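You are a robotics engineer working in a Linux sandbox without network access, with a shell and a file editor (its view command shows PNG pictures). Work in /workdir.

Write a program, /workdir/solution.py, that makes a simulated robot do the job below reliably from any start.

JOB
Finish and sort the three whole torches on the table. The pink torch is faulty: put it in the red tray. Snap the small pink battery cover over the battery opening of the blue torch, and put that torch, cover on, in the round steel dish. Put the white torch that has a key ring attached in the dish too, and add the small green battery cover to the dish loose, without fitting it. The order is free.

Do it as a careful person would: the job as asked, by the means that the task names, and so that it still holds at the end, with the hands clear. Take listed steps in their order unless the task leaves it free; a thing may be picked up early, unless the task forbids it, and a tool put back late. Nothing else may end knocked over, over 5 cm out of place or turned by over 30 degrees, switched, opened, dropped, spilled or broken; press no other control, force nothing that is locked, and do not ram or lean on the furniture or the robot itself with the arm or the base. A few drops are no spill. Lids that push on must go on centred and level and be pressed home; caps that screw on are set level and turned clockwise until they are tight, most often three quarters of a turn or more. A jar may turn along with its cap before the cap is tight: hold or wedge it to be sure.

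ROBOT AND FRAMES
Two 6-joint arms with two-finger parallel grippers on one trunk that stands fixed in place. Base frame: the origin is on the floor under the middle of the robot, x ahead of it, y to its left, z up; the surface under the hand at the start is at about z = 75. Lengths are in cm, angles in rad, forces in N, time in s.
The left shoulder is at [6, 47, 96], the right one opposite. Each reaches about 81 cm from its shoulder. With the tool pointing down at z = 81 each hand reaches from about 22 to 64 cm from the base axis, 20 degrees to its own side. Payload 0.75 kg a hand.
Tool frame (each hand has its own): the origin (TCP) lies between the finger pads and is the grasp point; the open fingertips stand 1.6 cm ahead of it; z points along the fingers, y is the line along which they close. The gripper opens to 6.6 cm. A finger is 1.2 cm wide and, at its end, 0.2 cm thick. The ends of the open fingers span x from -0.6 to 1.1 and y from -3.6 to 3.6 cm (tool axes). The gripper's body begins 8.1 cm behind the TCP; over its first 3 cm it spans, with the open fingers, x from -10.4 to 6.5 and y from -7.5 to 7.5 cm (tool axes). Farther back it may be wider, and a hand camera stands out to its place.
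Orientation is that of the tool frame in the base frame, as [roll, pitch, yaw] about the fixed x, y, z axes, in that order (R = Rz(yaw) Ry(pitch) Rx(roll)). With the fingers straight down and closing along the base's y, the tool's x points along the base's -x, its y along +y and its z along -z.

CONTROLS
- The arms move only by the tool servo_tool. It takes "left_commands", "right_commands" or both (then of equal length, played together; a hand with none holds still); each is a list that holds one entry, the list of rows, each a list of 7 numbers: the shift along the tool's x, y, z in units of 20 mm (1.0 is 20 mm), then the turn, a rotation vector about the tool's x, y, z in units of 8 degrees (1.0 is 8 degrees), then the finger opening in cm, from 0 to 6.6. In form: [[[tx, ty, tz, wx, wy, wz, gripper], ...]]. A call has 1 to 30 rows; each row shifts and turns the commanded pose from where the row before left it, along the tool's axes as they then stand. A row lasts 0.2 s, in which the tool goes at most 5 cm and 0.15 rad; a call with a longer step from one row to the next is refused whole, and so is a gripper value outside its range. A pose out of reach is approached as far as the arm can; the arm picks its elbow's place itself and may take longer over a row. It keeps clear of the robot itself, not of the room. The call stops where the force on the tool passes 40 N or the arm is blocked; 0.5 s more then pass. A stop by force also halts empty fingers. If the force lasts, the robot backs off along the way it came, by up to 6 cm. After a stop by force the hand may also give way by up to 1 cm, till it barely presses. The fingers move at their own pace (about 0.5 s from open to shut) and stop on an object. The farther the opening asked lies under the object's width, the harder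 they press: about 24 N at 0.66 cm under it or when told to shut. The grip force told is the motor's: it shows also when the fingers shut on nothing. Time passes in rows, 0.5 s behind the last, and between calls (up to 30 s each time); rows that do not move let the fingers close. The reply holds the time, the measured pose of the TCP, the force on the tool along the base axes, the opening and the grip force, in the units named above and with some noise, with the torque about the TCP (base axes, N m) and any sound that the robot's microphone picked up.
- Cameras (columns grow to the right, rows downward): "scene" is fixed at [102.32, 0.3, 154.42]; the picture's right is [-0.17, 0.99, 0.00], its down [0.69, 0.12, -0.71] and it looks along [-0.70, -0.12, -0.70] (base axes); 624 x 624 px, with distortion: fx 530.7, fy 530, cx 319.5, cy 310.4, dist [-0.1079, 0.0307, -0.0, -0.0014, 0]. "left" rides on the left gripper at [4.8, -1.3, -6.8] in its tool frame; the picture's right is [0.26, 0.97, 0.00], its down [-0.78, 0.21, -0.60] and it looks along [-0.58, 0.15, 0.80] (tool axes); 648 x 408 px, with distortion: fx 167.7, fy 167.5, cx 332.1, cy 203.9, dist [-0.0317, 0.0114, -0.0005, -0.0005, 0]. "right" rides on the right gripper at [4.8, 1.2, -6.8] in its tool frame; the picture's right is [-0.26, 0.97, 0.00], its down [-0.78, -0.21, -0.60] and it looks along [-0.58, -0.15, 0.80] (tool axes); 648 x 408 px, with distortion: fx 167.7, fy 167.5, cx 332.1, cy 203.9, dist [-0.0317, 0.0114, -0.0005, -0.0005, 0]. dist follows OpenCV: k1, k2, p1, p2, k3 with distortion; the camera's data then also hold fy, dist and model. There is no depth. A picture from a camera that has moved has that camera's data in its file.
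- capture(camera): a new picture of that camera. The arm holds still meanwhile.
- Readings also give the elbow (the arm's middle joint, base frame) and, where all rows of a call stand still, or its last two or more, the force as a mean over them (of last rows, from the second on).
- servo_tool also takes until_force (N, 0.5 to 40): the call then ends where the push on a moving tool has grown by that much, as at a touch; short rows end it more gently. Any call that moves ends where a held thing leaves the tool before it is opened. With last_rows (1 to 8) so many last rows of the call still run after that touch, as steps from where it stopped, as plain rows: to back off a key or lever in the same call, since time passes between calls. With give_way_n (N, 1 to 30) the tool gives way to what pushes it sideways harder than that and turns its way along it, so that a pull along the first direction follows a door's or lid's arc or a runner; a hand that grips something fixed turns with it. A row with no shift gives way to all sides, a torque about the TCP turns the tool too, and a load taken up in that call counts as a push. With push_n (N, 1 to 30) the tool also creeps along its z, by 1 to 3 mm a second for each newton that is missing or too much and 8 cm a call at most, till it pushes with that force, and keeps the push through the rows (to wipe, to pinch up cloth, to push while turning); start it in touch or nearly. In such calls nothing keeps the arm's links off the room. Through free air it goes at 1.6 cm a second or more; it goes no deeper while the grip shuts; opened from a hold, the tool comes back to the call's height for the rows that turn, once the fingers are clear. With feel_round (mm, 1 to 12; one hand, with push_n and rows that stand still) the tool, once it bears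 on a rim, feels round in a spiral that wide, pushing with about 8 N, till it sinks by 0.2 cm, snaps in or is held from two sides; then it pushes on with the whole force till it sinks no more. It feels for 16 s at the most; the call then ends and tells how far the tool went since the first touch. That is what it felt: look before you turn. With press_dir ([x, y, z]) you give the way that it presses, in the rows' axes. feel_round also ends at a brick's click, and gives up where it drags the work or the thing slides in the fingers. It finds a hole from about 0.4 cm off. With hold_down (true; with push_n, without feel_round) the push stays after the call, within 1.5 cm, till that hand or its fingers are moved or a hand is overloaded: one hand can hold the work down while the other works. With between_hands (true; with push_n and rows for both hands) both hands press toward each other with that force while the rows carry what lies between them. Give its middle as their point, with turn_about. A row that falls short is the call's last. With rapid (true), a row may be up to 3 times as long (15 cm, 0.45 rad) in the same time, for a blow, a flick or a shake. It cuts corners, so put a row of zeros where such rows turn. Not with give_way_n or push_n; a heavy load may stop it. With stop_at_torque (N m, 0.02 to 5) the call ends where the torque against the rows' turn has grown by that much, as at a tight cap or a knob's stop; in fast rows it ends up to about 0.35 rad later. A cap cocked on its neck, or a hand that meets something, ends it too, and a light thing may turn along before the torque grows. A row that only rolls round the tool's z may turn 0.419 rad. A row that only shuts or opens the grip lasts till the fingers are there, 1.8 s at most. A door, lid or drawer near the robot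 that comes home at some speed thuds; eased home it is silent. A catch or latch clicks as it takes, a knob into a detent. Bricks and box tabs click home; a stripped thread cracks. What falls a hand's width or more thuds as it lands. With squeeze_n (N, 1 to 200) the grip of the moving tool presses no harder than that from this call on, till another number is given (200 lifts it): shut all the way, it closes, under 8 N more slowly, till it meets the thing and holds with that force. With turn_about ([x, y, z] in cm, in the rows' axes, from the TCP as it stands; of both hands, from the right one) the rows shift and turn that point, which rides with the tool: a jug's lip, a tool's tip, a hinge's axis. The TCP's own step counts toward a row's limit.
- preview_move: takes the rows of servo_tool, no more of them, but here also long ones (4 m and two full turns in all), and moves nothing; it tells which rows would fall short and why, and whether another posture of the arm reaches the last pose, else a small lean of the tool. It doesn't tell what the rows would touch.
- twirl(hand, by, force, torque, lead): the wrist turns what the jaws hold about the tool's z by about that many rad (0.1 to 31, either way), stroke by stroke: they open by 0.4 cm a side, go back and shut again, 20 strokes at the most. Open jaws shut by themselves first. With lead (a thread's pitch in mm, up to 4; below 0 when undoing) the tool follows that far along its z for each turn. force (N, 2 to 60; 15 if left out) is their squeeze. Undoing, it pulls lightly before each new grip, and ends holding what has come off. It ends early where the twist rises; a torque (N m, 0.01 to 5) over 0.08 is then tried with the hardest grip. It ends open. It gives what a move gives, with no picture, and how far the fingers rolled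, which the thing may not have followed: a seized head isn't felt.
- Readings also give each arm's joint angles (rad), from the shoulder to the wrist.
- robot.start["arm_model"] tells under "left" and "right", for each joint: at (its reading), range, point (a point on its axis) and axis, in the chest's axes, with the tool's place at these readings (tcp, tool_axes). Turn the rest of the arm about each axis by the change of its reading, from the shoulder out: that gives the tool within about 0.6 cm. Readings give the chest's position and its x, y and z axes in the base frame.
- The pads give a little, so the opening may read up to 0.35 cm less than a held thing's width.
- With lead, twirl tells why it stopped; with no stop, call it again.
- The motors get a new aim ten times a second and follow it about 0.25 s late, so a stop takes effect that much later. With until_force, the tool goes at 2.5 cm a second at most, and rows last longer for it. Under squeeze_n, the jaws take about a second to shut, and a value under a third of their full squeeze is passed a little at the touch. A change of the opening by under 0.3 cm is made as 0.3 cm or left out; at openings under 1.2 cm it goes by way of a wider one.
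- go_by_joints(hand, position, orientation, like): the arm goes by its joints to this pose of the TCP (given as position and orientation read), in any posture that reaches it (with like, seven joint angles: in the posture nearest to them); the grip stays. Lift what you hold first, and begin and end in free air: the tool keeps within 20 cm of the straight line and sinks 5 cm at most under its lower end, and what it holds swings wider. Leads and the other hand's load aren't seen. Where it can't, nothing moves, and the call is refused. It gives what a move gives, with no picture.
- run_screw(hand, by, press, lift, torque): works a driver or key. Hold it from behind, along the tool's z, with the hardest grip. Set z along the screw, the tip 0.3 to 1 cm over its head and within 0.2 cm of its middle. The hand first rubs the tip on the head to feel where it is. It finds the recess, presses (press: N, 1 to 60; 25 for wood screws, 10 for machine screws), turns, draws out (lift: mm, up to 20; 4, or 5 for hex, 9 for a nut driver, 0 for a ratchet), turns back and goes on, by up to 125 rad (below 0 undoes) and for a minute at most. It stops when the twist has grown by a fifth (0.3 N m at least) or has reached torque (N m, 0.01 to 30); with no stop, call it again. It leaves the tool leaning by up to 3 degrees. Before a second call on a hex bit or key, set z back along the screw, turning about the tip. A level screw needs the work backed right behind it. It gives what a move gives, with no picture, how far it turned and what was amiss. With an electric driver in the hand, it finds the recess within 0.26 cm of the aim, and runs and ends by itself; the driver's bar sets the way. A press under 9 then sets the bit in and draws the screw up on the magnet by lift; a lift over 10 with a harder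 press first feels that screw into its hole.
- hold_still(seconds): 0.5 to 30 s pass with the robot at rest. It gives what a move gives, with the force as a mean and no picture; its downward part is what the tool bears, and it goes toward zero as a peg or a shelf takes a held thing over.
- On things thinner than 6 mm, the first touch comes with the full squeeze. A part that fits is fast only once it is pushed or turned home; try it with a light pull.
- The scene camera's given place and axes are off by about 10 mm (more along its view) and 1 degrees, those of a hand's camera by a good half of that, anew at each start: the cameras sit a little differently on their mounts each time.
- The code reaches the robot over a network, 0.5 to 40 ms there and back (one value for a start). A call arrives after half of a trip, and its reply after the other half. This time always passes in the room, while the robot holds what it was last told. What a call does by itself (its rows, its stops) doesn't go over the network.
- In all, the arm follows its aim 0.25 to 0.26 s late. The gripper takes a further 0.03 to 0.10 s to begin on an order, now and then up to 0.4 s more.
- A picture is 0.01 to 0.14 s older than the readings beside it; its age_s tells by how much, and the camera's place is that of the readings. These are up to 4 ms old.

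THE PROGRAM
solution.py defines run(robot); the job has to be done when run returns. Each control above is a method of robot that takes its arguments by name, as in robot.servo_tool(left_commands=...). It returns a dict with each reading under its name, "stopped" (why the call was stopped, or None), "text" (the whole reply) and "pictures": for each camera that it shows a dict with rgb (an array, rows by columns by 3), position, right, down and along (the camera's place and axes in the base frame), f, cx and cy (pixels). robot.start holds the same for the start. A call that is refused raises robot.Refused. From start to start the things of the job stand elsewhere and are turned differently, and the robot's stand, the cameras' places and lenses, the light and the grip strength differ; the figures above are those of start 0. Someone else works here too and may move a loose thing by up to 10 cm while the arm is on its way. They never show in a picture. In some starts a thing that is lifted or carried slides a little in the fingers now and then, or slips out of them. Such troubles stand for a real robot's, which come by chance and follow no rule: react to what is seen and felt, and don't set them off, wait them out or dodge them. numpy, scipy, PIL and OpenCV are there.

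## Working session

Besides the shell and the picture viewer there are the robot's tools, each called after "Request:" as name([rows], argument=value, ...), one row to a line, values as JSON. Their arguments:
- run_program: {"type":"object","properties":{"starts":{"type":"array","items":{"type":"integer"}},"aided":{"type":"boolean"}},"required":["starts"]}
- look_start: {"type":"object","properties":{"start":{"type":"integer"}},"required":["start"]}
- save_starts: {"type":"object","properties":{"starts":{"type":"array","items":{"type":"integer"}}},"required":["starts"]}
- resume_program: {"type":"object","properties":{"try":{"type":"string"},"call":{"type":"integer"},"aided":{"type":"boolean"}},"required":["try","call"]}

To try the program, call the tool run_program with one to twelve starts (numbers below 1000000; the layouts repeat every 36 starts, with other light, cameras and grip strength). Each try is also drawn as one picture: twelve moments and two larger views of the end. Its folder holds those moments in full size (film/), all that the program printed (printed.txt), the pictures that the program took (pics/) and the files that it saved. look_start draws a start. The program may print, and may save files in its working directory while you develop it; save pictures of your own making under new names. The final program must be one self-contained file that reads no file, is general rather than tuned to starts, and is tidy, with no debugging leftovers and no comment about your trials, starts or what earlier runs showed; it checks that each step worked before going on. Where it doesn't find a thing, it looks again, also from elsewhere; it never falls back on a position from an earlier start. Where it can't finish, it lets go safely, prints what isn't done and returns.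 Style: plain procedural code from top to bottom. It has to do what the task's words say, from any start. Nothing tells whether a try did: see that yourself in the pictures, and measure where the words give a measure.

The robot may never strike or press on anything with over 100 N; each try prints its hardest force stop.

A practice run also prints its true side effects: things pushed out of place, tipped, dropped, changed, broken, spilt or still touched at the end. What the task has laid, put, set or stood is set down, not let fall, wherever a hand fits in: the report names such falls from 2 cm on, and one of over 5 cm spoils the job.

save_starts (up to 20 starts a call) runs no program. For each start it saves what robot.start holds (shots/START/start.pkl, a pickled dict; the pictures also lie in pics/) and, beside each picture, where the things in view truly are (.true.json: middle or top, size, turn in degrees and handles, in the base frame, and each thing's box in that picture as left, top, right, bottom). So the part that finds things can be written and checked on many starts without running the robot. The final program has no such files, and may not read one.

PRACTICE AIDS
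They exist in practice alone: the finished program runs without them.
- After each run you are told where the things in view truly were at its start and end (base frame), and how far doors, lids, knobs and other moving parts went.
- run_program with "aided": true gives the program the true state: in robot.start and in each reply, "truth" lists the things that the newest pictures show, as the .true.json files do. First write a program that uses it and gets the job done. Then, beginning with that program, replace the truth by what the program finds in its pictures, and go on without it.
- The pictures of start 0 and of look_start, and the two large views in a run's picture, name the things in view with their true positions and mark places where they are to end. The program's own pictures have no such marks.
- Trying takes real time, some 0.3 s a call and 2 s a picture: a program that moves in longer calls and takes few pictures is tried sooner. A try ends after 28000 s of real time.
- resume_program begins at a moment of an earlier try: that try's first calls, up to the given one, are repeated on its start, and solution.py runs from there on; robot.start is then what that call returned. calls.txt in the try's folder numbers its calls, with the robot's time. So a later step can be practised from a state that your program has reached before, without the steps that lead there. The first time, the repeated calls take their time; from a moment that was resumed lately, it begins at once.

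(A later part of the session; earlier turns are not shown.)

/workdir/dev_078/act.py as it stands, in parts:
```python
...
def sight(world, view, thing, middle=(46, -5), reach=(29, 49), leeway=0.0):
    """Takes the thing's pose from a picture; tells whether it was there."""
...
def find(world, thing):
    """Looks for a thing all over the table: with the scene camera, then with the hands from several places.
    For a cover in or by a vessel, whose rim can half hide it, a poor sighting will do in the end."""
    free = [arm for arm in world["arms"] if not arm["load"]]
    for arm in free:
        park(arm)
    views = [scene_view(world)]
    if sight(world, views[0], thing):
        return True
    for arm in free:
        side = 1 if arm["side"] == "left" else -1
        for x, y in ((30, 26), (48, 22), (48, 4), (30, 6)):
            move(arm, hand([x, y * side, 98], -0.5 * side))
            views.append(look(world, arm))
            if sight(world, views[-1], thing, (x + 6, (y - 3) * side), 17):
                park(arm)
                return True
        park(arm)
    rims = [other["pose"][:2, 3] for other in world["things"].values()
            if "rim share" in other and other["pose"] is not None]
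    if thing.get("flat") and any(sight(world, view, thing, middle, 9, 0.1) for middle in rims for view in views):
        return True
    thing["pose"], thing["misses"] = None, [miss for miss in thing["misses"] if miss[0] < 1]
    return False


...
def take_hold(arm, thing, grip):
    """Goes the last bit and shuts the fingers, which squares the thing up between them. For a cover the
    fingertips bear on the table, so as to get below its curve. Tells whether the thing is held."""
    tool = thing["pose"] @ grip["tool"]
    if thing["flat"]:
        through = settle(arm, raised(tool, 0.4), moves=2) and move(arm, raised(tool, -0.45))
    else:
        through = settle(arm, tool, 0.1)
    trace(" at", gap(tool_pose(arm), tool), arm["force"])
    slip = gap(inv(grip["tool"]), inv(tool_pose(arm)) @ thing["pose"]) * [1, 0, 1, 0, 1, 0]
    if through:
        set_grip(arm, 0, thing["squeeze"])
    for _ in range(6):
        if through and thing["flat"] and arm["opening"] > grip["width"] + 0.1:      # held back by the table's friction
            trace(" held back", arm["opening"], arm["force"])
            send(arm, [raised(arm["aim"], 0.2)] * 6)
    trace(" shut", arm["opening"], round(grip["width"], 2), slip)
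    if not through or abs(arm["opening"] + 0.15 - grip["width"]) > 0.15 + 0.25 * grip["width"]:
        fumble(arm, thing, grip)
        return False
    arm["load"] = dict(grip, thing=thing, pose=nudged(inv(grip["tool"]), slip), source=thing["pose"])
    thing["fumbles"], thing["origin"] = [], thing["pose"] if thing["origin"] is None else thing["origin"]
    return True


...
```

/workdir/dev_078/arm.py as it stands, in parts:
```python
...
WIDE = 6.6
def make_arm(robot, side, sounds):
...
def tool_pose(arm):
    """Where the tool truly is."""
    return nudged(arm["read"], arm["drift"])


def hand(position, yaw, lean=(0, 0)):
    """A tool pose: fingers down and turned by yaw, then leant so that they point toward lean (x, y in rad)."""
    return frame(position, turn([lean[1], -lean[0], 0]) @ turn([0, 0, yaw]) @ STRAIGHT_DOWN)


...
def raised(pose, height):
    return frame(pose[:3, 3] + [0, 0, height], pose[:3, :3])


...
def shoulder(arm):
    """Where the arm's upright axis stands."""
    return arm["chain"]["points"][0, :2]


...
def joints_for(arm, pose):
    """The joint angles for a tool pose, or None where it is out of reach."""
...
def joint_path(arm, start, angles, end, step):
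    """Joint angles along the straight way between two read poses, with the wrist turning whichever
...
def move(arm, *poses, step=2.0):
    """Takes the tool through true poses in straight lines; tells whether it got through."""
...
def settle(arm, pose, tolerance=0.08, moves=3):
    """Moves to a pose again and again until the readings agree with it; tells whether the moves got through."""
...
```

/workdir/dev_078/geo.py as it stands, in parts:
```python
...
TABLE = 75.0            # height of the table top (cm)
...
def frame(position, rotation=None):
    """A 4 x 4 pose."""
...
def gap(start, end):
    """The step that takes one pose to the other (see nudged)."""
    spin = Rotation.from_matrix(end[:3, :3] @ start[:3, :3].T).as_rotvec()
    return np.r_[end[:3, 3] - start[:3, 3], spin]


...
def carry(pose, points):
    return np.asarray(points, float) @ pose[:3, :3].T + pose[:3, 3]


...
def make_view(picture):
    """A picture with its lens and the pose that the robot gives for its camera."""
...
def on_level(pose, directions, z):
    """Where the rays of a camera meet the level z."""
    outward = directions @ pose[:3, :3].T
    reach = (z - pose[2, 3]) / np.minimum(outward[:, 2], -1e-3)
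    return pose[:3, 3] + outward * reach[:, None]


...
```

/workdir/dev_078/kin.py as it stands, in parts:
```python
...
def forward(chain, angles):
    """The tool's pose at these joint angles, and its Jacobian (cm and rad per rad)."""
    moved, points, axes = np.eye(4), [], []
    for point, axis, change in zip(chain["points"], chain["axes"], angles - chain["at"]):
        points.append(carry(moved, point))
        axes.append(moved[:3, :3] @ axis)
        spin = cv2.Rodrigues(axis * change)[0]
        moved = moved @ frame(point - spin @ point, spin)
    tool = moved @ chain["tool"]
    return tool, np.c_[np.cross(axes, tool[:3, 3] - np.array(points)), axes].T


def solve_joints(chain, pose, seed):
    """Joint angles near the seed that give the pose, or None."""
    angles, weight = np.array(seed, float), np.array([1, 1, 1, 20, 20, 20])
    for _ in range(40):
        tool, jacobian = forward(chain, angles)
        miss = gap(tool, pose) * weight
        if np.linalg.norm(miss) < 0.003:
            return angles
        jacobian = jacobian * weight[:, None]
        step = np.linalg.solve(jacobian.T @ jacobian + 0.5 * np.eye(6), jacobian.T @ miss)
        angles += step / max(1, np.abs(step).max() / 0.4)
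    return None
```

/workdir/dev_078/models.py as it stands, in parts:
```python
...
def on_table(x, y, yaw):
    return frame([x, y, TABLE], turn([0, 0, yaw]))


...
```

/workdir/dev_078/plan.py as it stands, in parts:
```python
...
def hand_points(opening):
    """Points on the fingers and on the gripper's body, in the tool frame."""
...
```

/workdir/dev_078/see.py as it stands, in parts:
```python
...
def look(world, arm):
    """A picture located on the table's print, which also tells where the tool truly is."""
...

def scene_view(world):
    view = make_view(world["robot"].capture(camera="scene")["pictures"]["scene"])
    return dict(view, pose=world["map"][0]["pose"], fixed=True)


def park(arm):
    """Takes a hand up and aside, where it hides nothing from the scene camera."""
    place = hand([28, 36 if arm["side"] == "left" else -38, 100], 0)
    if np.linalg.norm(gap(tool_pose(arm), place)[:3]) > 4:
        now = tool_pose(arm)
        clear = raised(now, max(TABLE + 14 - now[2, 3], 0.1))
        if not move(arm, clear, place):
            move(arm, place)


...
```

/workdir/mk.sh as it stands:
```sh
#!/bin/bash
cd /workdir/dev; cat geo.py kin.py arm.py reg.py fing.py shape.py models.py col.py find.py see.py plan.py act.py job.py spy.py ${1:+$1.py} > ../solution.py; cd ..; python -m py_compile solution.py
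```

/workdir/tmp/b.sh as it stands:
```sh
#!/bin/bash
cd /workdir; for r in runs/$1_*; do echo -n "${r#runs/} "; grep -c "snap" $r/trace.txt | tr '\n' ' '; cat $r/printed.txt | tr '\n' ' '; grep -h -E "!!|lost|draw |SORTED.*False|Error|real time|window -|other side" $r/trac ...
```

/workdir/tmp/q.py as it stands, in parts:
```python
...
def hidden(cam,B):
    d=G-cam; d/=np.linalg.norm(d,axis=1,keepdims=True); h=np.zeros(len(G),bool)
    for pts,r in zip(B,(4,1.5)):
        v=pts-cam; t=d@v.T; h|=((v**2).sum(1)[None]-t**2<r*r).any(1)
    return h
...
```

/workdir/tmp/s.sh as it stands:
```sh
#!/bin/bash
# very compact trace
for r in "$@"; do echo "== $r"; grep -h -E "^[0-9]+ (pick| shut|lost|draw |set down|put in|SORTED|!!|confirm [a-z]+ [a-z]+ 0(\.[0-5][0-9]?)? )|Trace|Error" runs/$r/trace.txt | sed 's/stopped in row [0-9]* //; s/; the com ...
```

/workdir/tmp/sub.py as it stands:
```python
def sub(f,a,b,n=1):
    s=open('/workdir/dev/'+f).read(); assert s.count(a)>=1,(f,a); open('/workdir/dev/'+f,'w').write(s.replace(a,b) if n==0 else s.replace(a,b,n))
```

```bash
cd /workdir/tmp; cat > ed.py <<'EOF'
from sub import sub
sub('kin.py','''    """The tool's pose at these joint angles, and its Jacobian (cm and rad per rad)."""''','''    """The tool's pose at these joint angles, its Jacobian (cm and rad per rad) and the places of the joints."""''')
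sub('kin.py','''np.array(points)), axes].T
''','''np.array(points)), axes].T, points
''')
sub('kin.py','tool, jacobian = forward(chain, angles)','tool, jacobian, _ = forward(chain, angles)')
sub('see.py','''def scene_view(world):
    view = make_view(world["robot"].capture(camera="scene")["pictures"]["scene"])
    return dict(view, pose=world["map"][0]["pose"], fixed=True)


def park(arm):
    """Takes a hand up and aside, where it hides nothing from the scene camera."""
    place = hand([28, 36 if arm["side"] == "left" else -38, 100], 0)
    if np.linalg.norm(gap(tool_pose(arm), place)[:3]) > 4:
        now = tool_pose(arm)
        clear = raised(now, max(TABLE + 14 - now[2, 3], 0.1))
        if not move(arm, clear, place):
            move(arm, place)
''','''def parking(arm, swing=0.0, rise=0.0):
    """The pose in which a hand waits, or that pose swung outward round the shoulder and raised."""
    side = np.sign(shoulder(arm)[1])
    return on_table(*shoulder(arm), side * swing) @ hand([22, -10 * side, 25 + rise], 0)


def is_at(arm, pose):
    return np.linalg.norm(gap(tool_pose(arm), pose)[:3]) < 4


def park(arm):
    """Takes a hand up and aside."""
    if not is_at(arm, parking(arm)):
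        now = tool_pose(arm)
        clear = raised(now, max(TABLE + 14 - now[2, 3], 0.1))
        if not move(arm, clear, parking(arm)):
            move(arm, parking(arm))


def hiding(arm, pose, eye):
    """How many patches of the table's middle an arm hides from an eye, with its tool at a pose."""
    joints = np.array(forward(arm["chain"], joints_for(arm, pose))[2][1:])
    body = np.vstack([*np.linspace(joints[:-1], joints[1:], 20), carry(pose, hand_points(WIDE))])
    shadow = on_level(frame(eye), body - eye, TABLE)[:, :2]
    return len(np.unique(shadow[np.all(np.abs(shadow - [47, -2]) < [24, 41], axis=1)] // 4, axis=0))


def scene_view(world):
    """A picture from the scene camera, for which a parked hand steps out of the way if need be."""
    parked = [arm for arm in world["arms"] if is_at(arm, parking(arm))]
    for arm in parked:
        place = min((parking(arm, swing, rise) for swing, rise in product((0, 0.45, 0.9, 1.4), (0, 14))),
                    key=lambda pose: hiding(arm, pose, world["map"][0]["pose"][:3, 3]) // 3)
        if not is_at(arm, place):
            move(arm, place)
    view = make_view(world["robot"].capture(camera="scene")["pictures"]["scene"])
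    for arm in parked:
        park(arm)
    return dict(view, pose=world["map"][0]["pose"], fixed=True)
''')
sub('act.py','''        for x, y in ((30, 26), (48, 22), (48, 4), (30, 6)):
            move(arm, hand([x, y * side, 98], -0.5 * side))
            views.append(look(world, arm))
            if sight(world, views[-1], thing, (x + 6, (y - 3) * side), 17):
''','''        for x, y, lean in ((30, 26, 0), (46, 22, 0), (48, 20, 0.4), (48, 4, 0.4), (46, 4, 0), (30, 6, 0)):
            move(arm, hand([x, y * side, 98], -0.5 * side, (lean, 0)))
            views.append(look(world, arm))
            if sight(world, views[-1], thing, (x + 5 + 10 * lean, (y - 3) * side), 17):
''')
sub('act.py','''        through = settle(arm, raised(tool, 0.4), moves=2) and move(arm, raised(tool, -0.45))
''','''        depth = min(0.45 * (np.linalg.norm(tool[:2, 3] - shoulder(arm)) / 36) ** 2, 0.45)       # a short arm is stiff
        through = settle(arm, raised(tool, 0.4), moves=2) and move(arm, raised(tool, -depth))
''')
EOF
python ed.py; sed -i '/^for side,sg in/,$d' q.py; cat >> q.py <<'EOF'
import time
for side,sg in(('left',1),('right',-1)):
    arm=make_arm(type('R',(),{'start':s})(),side,[]); t=time.time()
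    for c in C:
        o=list(product((0, 0.45, 0.9, 1.4), (0, 14)))
        h=[hiding(arm,parking(arm,*k),c) for k in o]; k=int(np.argmin(np.array(h)//3))
        a,b=(hidden(c,body(arm,parking(arm,*o[i]))).mean() for i in(0,k))
        if k or a>0.005: print(side,c.round(),h,o[k],'%d%% -> %d%%'%(100*a,100*b))
    print((time.time()-t)/len(C))
    arm['joints']=joints_for(arm,parking(arm))
    print([len(joint_path(arm,parking(arm),arm['joints'],parking(arm,*k),2.0) or []) for k in o])
EOF
python q.py
```

```text
left [ 63.  65. 149.] [0, 0, 1, 0, 0, 0, 0, 0] (0, 0) 1% -> 1%
left [ 34. 109. 161.] [40, 24, 46, 58, 27, 36, 0, 0] (1.4, 0) 21% -> 1%
left [ 71.  35. 167.] [0, 0, 0, 0, 0, 0, 0, 0] (0, 0) 0% -> 0%
left [ 51. 101. 164.] [10, 4, 19, 12, 7, 0, 0, 0] (0.9, 14) 7% -> 1%
left [ 65.  61. 158.] [0, 0, 0, 0, 0, 0, 0, 0] (0, 0) 1% -> 1%
left [-24.  43. 143.] [21, 0, 0, 0, 0, 0, 0, 0] (0, 14) 8% -> 0%
left [ -5.  56. 162.] [50, 48, 20, 24, 1, 6, 1, 3] (0.9, 0) 27% -> 6%
0.025676086110976135
[1, 13, 12, 16, 22, 26, 36, 36]
right [-16. -33. 157.] [31, 3, 0, 0, 0, 0, 0, 0] (0.45, 0) 9% -> 0%
right [ 66. -55. 159.] [0, 0, 0, 0, 0, 0, 0, 0] (0, 0) 1% -> 1%
right [-34. -44. 145.] [15, 0, 1, 0, 0, 0, 0, 0] (0, 14) 5% -> 0%
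right [ -5. -56. 162.] [50, 49, 27, 27, 4, 8, 2, 5] (1.4, 0) 28% -> 6%
right [ 72. -43. 162.] [0, 0, 0, 0, 0, 0, 0, 0] (0, 0) 0% -> 0%
right [-24. -43. 143.] [25, 0, 2, 0, 0, 0, 0, 0] (0, 14) 8% -> 0%
right [  34. -109.  161.] [42, 16, 47, 57, 29, 35, 1, 0] (1.4, 0) 21% -> 1%
0.025415172854673516
[1, 13, 12, 16, 22, 26, 36, 36]
```

```bash
cd /workdir; ./mk.sh
```

```text
(no output)
```

Request:
run_program(starts=[105,1029,1044,1049,1009,1037,103])

```text
start 105: the program ran to its end; ended at 590 s after 289 calls; force stops 0; side effects: none; picture: runs/082_start105/film.png
truly, at the start (base frame, cm): torch middle [45.5, -4.2, 76.5], turned 47.0 degrees; red reject tray middle [32.0, 24.4, 76.7], turned 54.0 degrees; covered torch middle [25.9, -1.2, 76.5], turned 85.0 degrees; steel parts dish middle [44.3, -20.2, 76.7], turned 112.0 degrees; battery cover middle [27.8, -15.9, 75.2], turned 165.0 degrees; torch middle [59.9, -27.9, 76.2], turned -69.0 degrees; battery cover middle [30.0, 5.0, 75.2], turned 90.0 degrees; mating upper half middle [52.0, 8.8, 75.7], turned 41.0 degrees; lower shell middle [53.5, 4.9, 75.7], turned 71.0 degrees; light module middle [53.4, -1.1, 75.7], turned -131.0 degrees; light module middle [53.1, -7.0, 75.5], turned -96.0 degrees; light module middle [57.0, -10.9, 75.5], turned -80.0 degrees; light module middle [56.6, -2.7, 75.7], turned -106.0 degrees; mating upper half middle [58.0, 4.3, 75.7], turned -166.0 degrees; mating upper half middle [59.1, 1.3, 75.9], turned 112.0 degrees; light module middle [57.3, -5.5, 75.7], turned 59.0 degrees
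truly, at the end (base frame, cm): torch middle [33.2, 26.5, 76.6], turned 146.0 degrees; red reject tray middle [32.0, 24.4, 76.7], turned 54.0 degrees; covered torch middle [45.2, -21.5, 76.9], turned 38.0 degrees; steel parts dish middle [44.3, -20.2, 76.7], turned 112.0 degrees; battery cover middle [44.3, -20.2, 75.6], turned -149.0 degrees; torch middle [43.6, -18.5, 76.8], turned 18.0 degrees; press lever middle [48.9, 46.2, 100.2], turned to -0.0 degrees (shut 0.0, open 100.0); press ram middle [54.0, 42.0, 91.0], slid to -0.0 (shut 0.0, open 5.2); battery cover middle [44.4, -21.6, 78.7], turned 39.0 degrees; screw jar middle [41.0, 61.0, 78.0], turned 90.0 degrees; hair tie middle [61.7, -41.2, 81.1], turned 90.0 degrees; tuck box lid middle [62.0, -42.0, 80.4], turned to -0.0 degrees (shut 0.0, open 150.0); tuck box middle [61.7, -42.0, 77.7], turned 90.0 degrees; microfibre cloth middle [24.8, -71.3, 75.3], its own corners [[35.6, -81.5, 75.3], [35.1, -61.1, 75.3], [14.5, -61.5, 75.3], [15.0, -81.9, 75.4]], 100% lying open; mating upper half middle [52.0, 8.8, 75.7], turned 41.0 degrees
truly, parts that move: press lever turns from 0 (shut) to 100 (open) degrees: -0 at the start, -0 to -0 on the way, -0 at the end; press ram slides from 0 (shut) to 52 (open) mm: -0 at the start, -0 to -0 on the way, -0 at the end; screwdriver direction slider slides from 0 (shut) to 7 (open) mm: 0 at the start, 0 to 0 on the way, 0 at the end; screwdriver run key slides from 0 (shut) to 2 (open) mm: -0 at the start, -0 to -0 on the way, -0 at the end; tuck box lid turns from 0 (shut) to 150 (open) degrees: -0 at the start, -0 to -0 on the way, -0 at the end; module switch slides from 0 (shut) to 0 (open) mm: -0 at the start, -0 to -0 on the way, -0 at the end; torch button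 slides from 0 (shut) to 1 (open) mm: -0 at the start, -0 to -0 on the way, -0 at the end

start 1029: the program ran to its end; ended at 844 s after 361 calls; force stops 0; side effects: none; picture: runs/082_start1029/film.png
truly, at the start (base frame, cm): torch middle [44.4, 4.8, 76.5], turned -120.0 degrees; red reject tray middle [37.0, 28.6, 76.7], turned -38.0 degrees; covered torch middle [33.3, -0.4, 76.5], turned -17.0 degrees; steel parts dish middle [51.1, -15.6, 76.7], turned 170.0 degrees; battery cover middle [24.8, -9.5, 75.2], turned -69.0 degrees; torch middle [64.9, -22.9, 76.2], turned -69.0 degrees; battery cover middle [35.0, 10.0, 75.2], turned 90.0 degrees; light module middle [58.1, -2.0, 75.5], turned -96.0 degrees; light module middle [62.0, -5.9, 75.5], turned -80.0 degrees; hair tie middle [66.7, -36.2, 81.1], turned 90.0 degrees; tuck box lid middle [67.0, -37.0, 80.4], turned to -0.0 degrees (shut 0.0, open 150.0); light module middle [62.3, -0.5, 75.7], turned 59.0 degrees; light module middle [67.7, -10.7, 75.7], turned -17.0 degrees; light module middle [58.4, 3.9, 75.7], turned -131.0 degrees; tuck box middle [66.7, -37.0, 77.7], turned 90.0 degrees; light module middle [61.6, 2.3, 75.7], turned -106.0 degrees
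truly, at the end (base frame, cm): torch middle [36.1, 26.3, 76.6], turned -22.0 degrees; red reject tray middle [37.0, 28.6, 76.7], turned -38.0 degrees; covered torch middle [52.9, -17.1, 76.6], turned 56.0 degrees; steel parts dish middle [51.1, -15.6, 76.7], turned 170.0 degrees; torch middle [50.5, -14.1, 76.7], turned 34.0 degrees; press lever middle [53.9, 51.2, 100.2], turned to -0.0 degrees (shut 0.0, open 100.0); press ram middle [59.0, 47.0, 91.0], slid to -0.0 (shut 0.0, open 5.2); microfibre cloth middle [29.8, -66.3, 75.3], its own corners [[40.6, -76.5, 75.3], [40.1, -56.1, 75.3], [19.5, -56.5, 75.3], [20.0, -76.9, 75.4]], 100% lying open; battery cover middle [53.7, -18.9, 77.2], turned 56.0 degrees; index card middle [51.0, -57.0, 75.1], turned 90.0 degrees; hair tie middle [66.7, -36.2, 81.1], turned 90.0 degrees; tuck box lid middle [67.0, -37.0, 80.4], turned to -0.0 degrees (shut 0.0, open 150.0)
truly, parts that move: tuck box lid turns from 0 (shut) to 150 (open) degrees: -0 at the start, -0 to -0 on the way, -0 at the end; press lever turns from 0 (shut) to 100 (open) degrees: -0 at the start, -0 to -0 on the way, -0 at the end; press ram slides from 0 (shut) to 52 (open) mm: -0 at the start, -0 to -0 on the way, -0 at the end; screwdriver direction slider slides from 0 (shut) to 7 (open) mm: 0 at the start, 0 to 0 on the way, 0 at the end; torch button slides from 0 (shut) to 1 (open) mm: -0 at the start, -0 to -0 on the way, -0 at the end; module switch slides from 0 (shut) to 0 (open) mm: -0 at the start, -0 to -0 on the way, -0 at the end

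start 1044: the program ran to its end; ended at 773 s after 311 calls; force stops 0; side effects: none; picture: runs/082_start1044/film.png
truly, at the start (base frame, cm): torch middle [47.0, 13.6, 76.5], turned 27.0 degrees; red reject tray middle [25.6, 23.2, 76.7], turned 152.0 degrees; covered torch middle [24.8, 6.5, 76.5], turned -31.0 degrees; steel parts dish middle [41.7, -13.1, 76.7], turned -73.0 degrees; battery cover middle [21.7, -24.2, 75.2], turned 134.0 degrees; torch middle [64.9, -22.9, 76.2], turned -69.0 degrees; battery cover middle [35.0, 10.0, 75.2], turned 90.0 degrees; index card middle [51.0, -57.0, 75.1], turned 90.0 degrees; tuck box lid middle [67.0, -37.0, 80.4], turned to -0.0 degrees (shut 0.0, open 150.0); sponge middle [64.5, -56.0, 76.6]; mating upper half middle [57.0, 13.8, 75.7], turned 41.0 degrees; tuck box middle [66.7, -37.0, 77.7], turned 90.0 degrees; lower shell middle [58.5, 9.9, 75.7], turned 71.0 degrees; light module middle [58.4, 3.9, 75.7], turned -131.0 degrees; light module middle [58.1, -2.0, 75.5], turned -96.0 degrees; mating upper half middle [63.0, 9.3, 75.7], turned -166.0 degrees
truly, at the end (base frame, cm): torch middle [27.5, 25.5, 76.6], turned 143.0 degrees; red reject tray middle [25.6, 23.2, 76.7], turned 152.0 degrees; covered torch middle [42.4, -14.6, 76.6], turned 59.0 degrees; steel parts dish middle [41.7, -13.1, 76.7], turned -74.0 degrees; battery cover middle [21.7, -24.2, 75.2], turned 134.0 degrees; torch middle [40.1, -11.6, 76.8], turned -123.0 degrees; press lever middle [53.9, 51.2, 100.2], turned to -0.0 degrees (shut 0.0, open 100.0); press ram middle [59.0, 47.0, 91.0], slid to -0.0 (shut 0.0, open 5.2); battery cover middle [40.3, -14.4, 76.4], turned 59.0 degrees; torch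 button middle [38.8, -11.6, 76.9], slid to -0.0 (shut 0.0, open 0.1); microfibre cloth middle [29.8, -66.3, 75.3], its own corners [[40.6, -76.5, 75.3], [40.1, -56.1, 75.3], [19.5, -56.5, 75.3], [20.0, -76.9, 75.4]], 100% lying open; index card middle [51.0, -57.0, 75.1], turned 90.0 degrees; screw jar middle [46.0, 66.0, 78.0], turned 90.0 degrees; hair tie middle [66.7, -36.2, 81.1], turned 90.0 degrees; tuck box lid middle [67.0, -37.0, 80.4], turned to -0.0 degrees (shut 0.0, open 150.0); mating upper half middle [57.0, 13.8, 75.7], turned 41.0 degrees
truly, parts that move: tuck box lid turns from 0 (shut) to 150 (open) degrees: -0 at the start, -0 to -0 on the way, -0 at the end; press lever turns from 0 (shut) to 100 (open) degrees: -0 at the start, -0 to -0 on the way, -0 at the end; press ram slides from 0 (shut) to 52 (open) mm: -0 at the start, -0 to -0 on the way, -0 at the end; torch button slides from 0 (shut) to 1 (open) mm: -0 at the start, -0 to -0 on the way, -0 at the end
Not done: the green cover is not in the dish.

start 1049: the program ran to its end; ended at 611 s after 283 calls; force stops 0; side effects: none; picture: runs/082_start1049/film.png
truly, at the start (base frame, cm): torch middle [45.6, -5.5, 76.5], turned -179.0 degrees; red reject tray middle [31.3, 23.2, 76.7], turned 168.0 degrees; covered torch middle [25.7, -4.7, 76.5], turned -99.0 degrees; steel parts dish middle [39.9, -19.5, 76.7], turned 26.0 degrees; battery cover middle [25.2, -20.5, 75.2], turned 40.0 degrees; torch middle [59.9, -32.9, 76.2], turned -69.0 degrees; battery cover middle [30.0, 0.0, 75.2], turned 90.0 degrees; hair tie middle [61.7, -46.2, 81.1], turned 90.0 degrees; mating upper half middle [52.0, 3.8, 75.7], turned 41.0 degrees; tuck box lid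 middle [62.0, -47.0, 80.4], turned to -0.0 degrees (shut 0.0, open 150.0); lower shell middle [53.5, -0.1, 75.7], turned 71.0 degrees; light module middle [53.4, -6.1, 75.7], turned -131.0 degrees; tuck box middle [61.7, -47.0, 77.7], turned 90.0 degrees; tumbler lid middle [73.7, -41.6, 92.5], turned 90.0 degrees; light module middle [57.0, -15.9, 75.5], turned -80.0 degrees; mating upper half middle [58.0, -0.7, 75.7], turned -166.0 degrees
truly, at the end (base frame, cm): torch middle [33.0, 24.5, 76.6], turned -57.0 degrees; red reject tray middle [31.3, 23.2, 76.7], turned 168.0 degrees; covered torch middle [39.4, -21.0, 76.7], turned 30.0 degrees; steel parts dish middle [39.9, -19.5, 76.7], turned 26.0 degrees; battery cover middle [41.7, -21.4, 75.6], turned -47.0 degrees; torch middle [39.2, -17.7, 76.6], turned 23.0 degrees; press lever middle [48.9, 41.2, 100.2], turned to -0.0 degrees (shut 0.0, open 100.0); press ram middle [54.0, 37.0, 91.0], slid to -0.0 (shut 0.0, open 5.2); battery cover middle [37.8, -20.1, 77.6], turned 29.0 degrees; screw jar middle [41.0, 56.0, 78.0], turned 90.0 degrees; hair tie middle [61.7, -46.2, 81.1], turned 90.0 degrees; tuck box lid middle [62.0, -47.0, 80.4], turned to -0.0 degrees (shut 0.0, open 150.0); tuck box middle [61.7, -47.0, 77.7], turned 90.0 degrees; light module middle [53.1, -12.0, 75.5], turned -96.0 degrees; index card middle [46.0, -67.0, 75.1], turned 90.0 degrees; light module middle [57.0, -15.9, 75.5], turned -80.0 degrees
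truly, parts that move: tuck box lid turns from 0 (shut) to 150 (open) degrees: -0 at the start, -0 to -0 on the way, -0 at the end; press lever turns from 0 (shut) to 100 (open) degrees: -0 at the start, -0 to -0 on the way, -0 at the end; press ram slides from 0 (shut) to 52 (open) mm: -0 at the start, -0 to -0 on the way, -0 at the end; screwdriver direction slider slides from 0 (shut) to 7 (open) mm: 0 at the start, 0 to 0 on the way, 0 at the end; screwdriver run key slides from 0 (shut) to 2 (open) mm: -0 at the start, -0 to -0 on the way, -0 at the end; torch button slides from 0 (shut) to 1 (open) mm: -0 at the start, -0 to -0 on the way, -0 at the end; module switch slides from 0 (shut) to 0 (open) mm: -0 at the start, -0 to -0 on the way, -0 at the end

start 1009: the program ran to its end; ended at 525 s after 264 calls; force stops 0; side effects: none; picture: runs/082_start1009/film.png
truly, at the start (base frame, cm): torch middle [44.3, -4.1, 76.5], turned 104.0 degrees; red reject tray middle [36.6, 19.6, 76.7], turned -25.0 degrees; covered torch middle [26.1, -21.1, 76.5], turned 177.0 degrees; steel parts dish middle [44.5, -27.9, 76.7], turned 110.0 degrees; battery cover middle [33.1, -21.7, 75.2], turned 172.0 degrees; torch middle [64.9, -32.9, 76.2], turned -69.0 degrees; battery cover middle [35.0, 0.0, 75.2], turned 90.0 degrees; hair tie middle [66.7, -46.2, 81.1], turned 90.0 degrees; tuck box lid middle [67.0, -47.0, 80.4], turned to -0.0 degrees (shut 0.0, open 150.0); tuck box middle [66.7, -47.0, 77.7], turned 90.0 degrees; mating upper half middle [57.0, 3.8, 75.7], turned 41.0 degrees; tumbler lid middle [78.7, -41.6, 92.5], turned 90.0 degrees; lower shell middle [58.5, -0.1, 75.7], turned 71.0 degrees; index card middle [51.0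, -67.0, 75.1], turned 90.0 degrees; light module middle [58.4, -6.1, 75.7], turned -131.0 degrees; press lever middle [53.9, 41.2, 100.2], turned to -0.0 degrees (shut 0.0, open 100.0)
truly, at the end (base frame, cm): torch middle [34.5, 18.2, 76.6], turned 127.0 degrees; red reject tray middle [36.6, 19.6, 76.7], turned -25.0 degrees; covered torch middle [45.3, -29.6, 76.9], turned -135.0 degrees; steel parts dish middle [44.5, -27.9, 76.7], turned 110.0 degrees; battery cover middle [44.4, -27.8, 75.6], turned -171.0 degrees; torch middle [42.5, -26.3, 76.6], turned -120.0 degrees; press lever middle [53.9, 41.2, 100.2], turned to -0.0 degrees (shut 0.0, open 100.0); battery cover middle [45.6, -28.8, 78.8], turned -135.0 degrees; press ram middle [59.0, 37.0, 91.0], slid to -0.0 (shut 0.0, open 5.2); screw jar middle [46.0, 56.0, 78.0], turned 90.0 degrees; hair tie middle [66.7, -46.2, 81.1], turned 90.0 degrees; pliers middle [29.9, 73.8, 75.8], turned 180.0 degrees; tuck box lid middle [67.0, -47.0, 80.4], turned to -0.0 degrees (shut 0.0, open 150.0)
truly, parts that move: tuck box lid turns from 0 (shut) to 150 (open) degrees: -0 at the start, -0 to -0 on the way, -0 at the end; press lever turns from 0 (shut) to 100 (open) degrees: -0 at the start, -0 to -0 on the way, -0 at the end; press ram slides from 0 (shut) to 52 (open) mm: -0 at the start, -0 to -0 on the way, -0 at the end; screwdriver run key slides from 0 (shut) to 2 (open) mm: -0 at the start, -0 to -0 on the way, -0 at the end; torch button slides from 0 (shut) to 1 (open) mm: -0 at the start, -0 to -0 on the way, -0 at the end

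start 1037: the program ran to its end; ended at 576 s after 270 calls; force stops 1, the hardest at 40 N; side effects: none; picture: runs/082_start1037/film.png
truly, at the start (base frame, cm): torch middle [40.5, 3.6, 76.5], turned 139.0 degrees; red reject tray middle [31.4, 27.6, 76.7], turned 166.0 degrees; covered torch middle [21.5, -18.1, 76.5], turned 171.0 degrees; steel parts dish middle [47.7, -26.6, 76.7], turned -108.0 degrees; battery cover middle [31.1, -16.9, 75.2], turned 5.0 degrees; torch middle [59.9, -32.9, 76.2], turned -69.0 degrees; hair tie middle [61.7, -46.2, 81.1], turned 90.0 degrees; tuck box lid middle [62.0, -47.0, 80.4], turned to -0.0 degrees (shut 0.0, open 150.0); tuck box middle [61.7, -47.0, 77.7], turned 90.0 degrees; battery cover middle [30.0, 0.0, 75.2], turned 90.0 degrees; tumbler lid middle [73.7, -41.6, 92.5], turned 90.0 degrees; drinking tumbler middle [73.7, -41.6, 83.4], turned 90.0 degrees; mating upper half middle [52.0, 3.8, 75.7], turned 41.0 degrees; sponge middle [59.5, -66.0, 76.6]; index card middle [46.0, -67.0, 75.1], turned 90.0 degrees; lower shell middle [53.5, -0.1, 75.7], turned 71.0 degrees
truly, at the end (base frame, cm): torch middle [29.7, 26.1, 76.6], turned 115.0 degrees; red reject tray middle [31.4, 27.6, 76.7], turned 166.0 degrees; covered torch middle [48.7, -28.5, 76.9], turned 29.0 degrees; steel parts dish middle [47.7, -26.6, 76.7], turned -109.0 degrees; torch middle [47.5, -25.3, 76.7], turned 13.0 degrees; press lever middle [48.9, 41.2, 100.2], turned to -0.0 degrees (shut 0.0, open 100.0); press ram middle [54.0, 37.0, 91.0], slid to 0.0 (shut 0.0, open 5.2); battery cover middle [48.1, -28.8, 78.8], turned 29.0 degrees; screw jar middle [41.0, 56.0, 78.0], turned 90.0 degrees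; hair tie middle [61.7, -46.2, 81.1], turned 90.0 degrees; tuck box lid middle [62.0, -47.0, 80.4], turned to -0.0 degrees (shut 0.0, open 150.0); tuck box middle [61.7, -47.0, 77.7], turned 90.0 degrees; index card middle [46.0, -67.0, 75.1], turned 90.0 degrees; light module middle [53.1, -12.0, 75.5], turned -96.0 degrees; light module middle [57.0, -15.9, 75.5], turned -80.0 degrees; pliers middle [24.9, 73.8, 75.8], turned 180.0 degrees
truly, parts that move: tuck box lid turns from 0 (shut) to 150 (open) degrees: -0 at the start, -0 to -0 on the way, -0 at the end; press lever turns from 0 (shut) to 100 (open) degrees: -0 at the start, -0 to -0 on the way, -0 at the end; press ram slides from 0 (shut) to 52 (open) mm: -0 at the start, -0 to -0 on the way, 0 at the end; screwdriver direction slider slides from 0 (shut) to 7 (open) mm: 0 at the start, 0 to 0 on the way, 0 at the end; screwdriver run key slides from 0 (shut) to 2 (open) mm: -0 at the start, -0 to -0 on the way, -0 at the end; torch button slides from 0 (shut) to 1 (open) mm: -0 at the start, -0 to -0 on the way, -0 at the end; module switch slides from 0 (shut) to 0 (open) mm: -0 at the start, -0 to -0 on the way, -0 at the end

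start 103: the program ran to its end; ended at 642 s after 299 calls; force stops 0; side effects: none; picture: runs/082_start103/film.png
truly, at the start (base frame, cm): torch middle [39.9, -5.6, 76.5], turned -86.0 degrees; red reject tray middle [31.5, 15.3, 76.7], turned 7.0 degrees; covered torch middle [20.9, -10.9, 76.5], turned -27.0 degrees; steel parts dish middle [42.7, -30.3, 76.7], turned 155.0 degrees; battery cover middle [26.3, -41.0, 75.2], turned 28.0 degrees; torch middle [59.9, -32.9, 76.2], turned -69.0 degrees; hair tie middle [61.7, -46.2, 81.1], turned 90.0 degrees; tuck box lid middle [62.0, -47.0, 80.4], turned to -0.0 degrees (shut 0.0, open 150.0); battery cover middle [30.0, 0.0, 75.2], turned 90.0 degrees; tuck box middle [61.7, -47.0, 77.7], turned 90.0 degrees; tumbler lid middle [73.7, -41.6, 92.5], turned 90.0 degrees; drinking tumbler middle [73.7, -41.6, 83.4], turned 90.0 degrees; sponge middle [59.5, -66.0, 76.6]; index card middle [46.0, -67.0, 75.1], turned 90.0 degrees; mating upper half middle [52.0, 3.8, 75.7], turned 41.0 degrees; lower shell middle [53.5, -0.1, 75.7], turned 71.0 degrees
truly, at the end (base frame, cm): torch middle [30.1, 13.4, 76.6], turned -38.0 degrees; red reject tray middle [31.5, 15.3, 76.7], turned 7.0 degrees; covered torch middle [43.8, -31.3, 76.7], turned -140.0 degrees; steel parts dish middle [42.7, -30.3, 76.7], turned 155.0 degrees; torch middle [42.0, -28.7, 76.6], turned 36.0 degrees; battery cover middle [43.5, -29.6, 77.7], turned -139.0 degrees; hair tie middle [61.7, -46.2, 81.1], turned 90.0 degrees; tuck box lid middle [62.0, -47.0, 80.4], turned to -0.0 degrees (shut 0.0, open 150.0); module switch middle [53.0, -13.2, 76.3], slid to -0.0 (shut 0.0, open 0.0); tuck box middle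 [61.7, -47.0, 77.7], turned 90.0 degrees; index card middle [46.0, -67.0, 75.1], turned 90.0 degrees; light module middle [53.1, -12.0, 75.5], turned -96.0 degrees; light module middle [57.0, -15.9, 75.5], turned -80.0 degrees; pliers middle [24.9, 73.8, 75.8], turned 180.0 degrees
truly, parts that move: tuck box lid turns from 0 (shut) to 150 (open) degrees: -0 at the start, -0 to -0 on the way, -0 at the end; press ram slides from 0 (shut) to 52 (open) mm: -0 at the start, -0 to -0 on the way, -0 at the end; screwdriver direction slider slides from 0 (shut) to 7 (open) mm: 0 at the start, 0 to 0 on the way, 0 at the end; screwdriver run key slides from 0 (shut) to 2 (open) mm: -0 at the start, -0 to -0 on the way, -0 at the end; press lever turns from 0 (shut) to 100 (open) degrees: -0 at the start, -0 to -0 on the way, -0 at the end; torch button slides from 0 (shut) to 1 (open) mm: -0 at the start, -0 to -0 on the way, -0 at the end; module switch slides from 0 (shut) to 0 (open) mm: -0 at the start, -0 to -0 on the way, -0 at the end
```

```bash
cd /workdir; tmp/b.sh 082; W=300 tmp/s.sh 082_start1044; wc -l dev/*.py
```

```text
082_start1009 1 264 |
082_start1029 1 246  window -0.35757518|361 |
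082_start103 1 299 |
082_start1037 1 133 !! (left hand): the force on the tool passed its limit at 40 N (th|270 |
082_start1044 1 Not done: the green cover is not in the dish. 65 SORTED green cover False False|70 SORTED green cover False False|75 SORTED green cover False False|281 SORTED green cover False False|286 SORTED green cover False False|291 SORTED green cover False False|296 SORTED green cover False False|301 SORTED green cover False False|311 SORTED green cover False False|311 |
082_start1049 1 283 |
082_start105 1 289 |
== 082_start1044
34 left pink-torch (0,15,0,2.475) shut 2.46 PUT => True True
 => False False
 => False False
 => False False
78 right white-torch (0,0,21,2.4) shut 2.46 PUT => True True
110 left pink-cover (0,0,0,-0.2)
118 left blue-torch (180,0,0,2.2) shut 2.43 SET
147 right blue-torch (0,24,0,-1.1) shut 2.16 SET
171 right blue-torch (0,40,0,-1.1) shut 2.16
196 left pink-cover (180,-24,0,-0.2) shut 1.13 [254 !! heard: snap] PUT => True True
 => False False
 => False False
 => False False
 => False False
 => False False
 => False False

   343 dev/act.py
   220 dev/arm.py
    42 dev/base.py
    44 dev/col.py
    10 dev/crop.py
    38 dev/e1.py
    57 dev/e10.py
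    60 dev/e11.py
    24 dev/e12.py
    25 dev/e2.py
    29 dev/e3.py
    31 dev/e4.py
    13 dev/e5.py
    29 dev/e6.py
    61 dev/e7.py
    19 dev/e8.py
    20 dev/e9.py
   132 dev/find.py
    71 dev/fing.py
    13 dev/flip.py
   122 dev/geo.py
    21 dev/hg.py
    30 dev/hook.py
    25 dev/hook2.py
   291 dev/job.py
    40 dev/kin.py
    99 dev/models.py
    11 dev/mont.py
     6 dev/old.py
     1 dev/only.py
   194 dev/plan.py
   140 dev/reg.py
   105 dev/see.py
    86 dev/shape.py
    78 dev/spy.py
    26 dev/util.py
    29 dev/x1.py
    23 dev/x10.py
    27 dev/x2.py
    14 dev/x3.py
    21 dev/x4.py
     9 dev/x5.py
    11 dev/x6.py
     5 dev/x7.py
    23 dev/x8.py
    20 dev/x9.py
  2738 total
```

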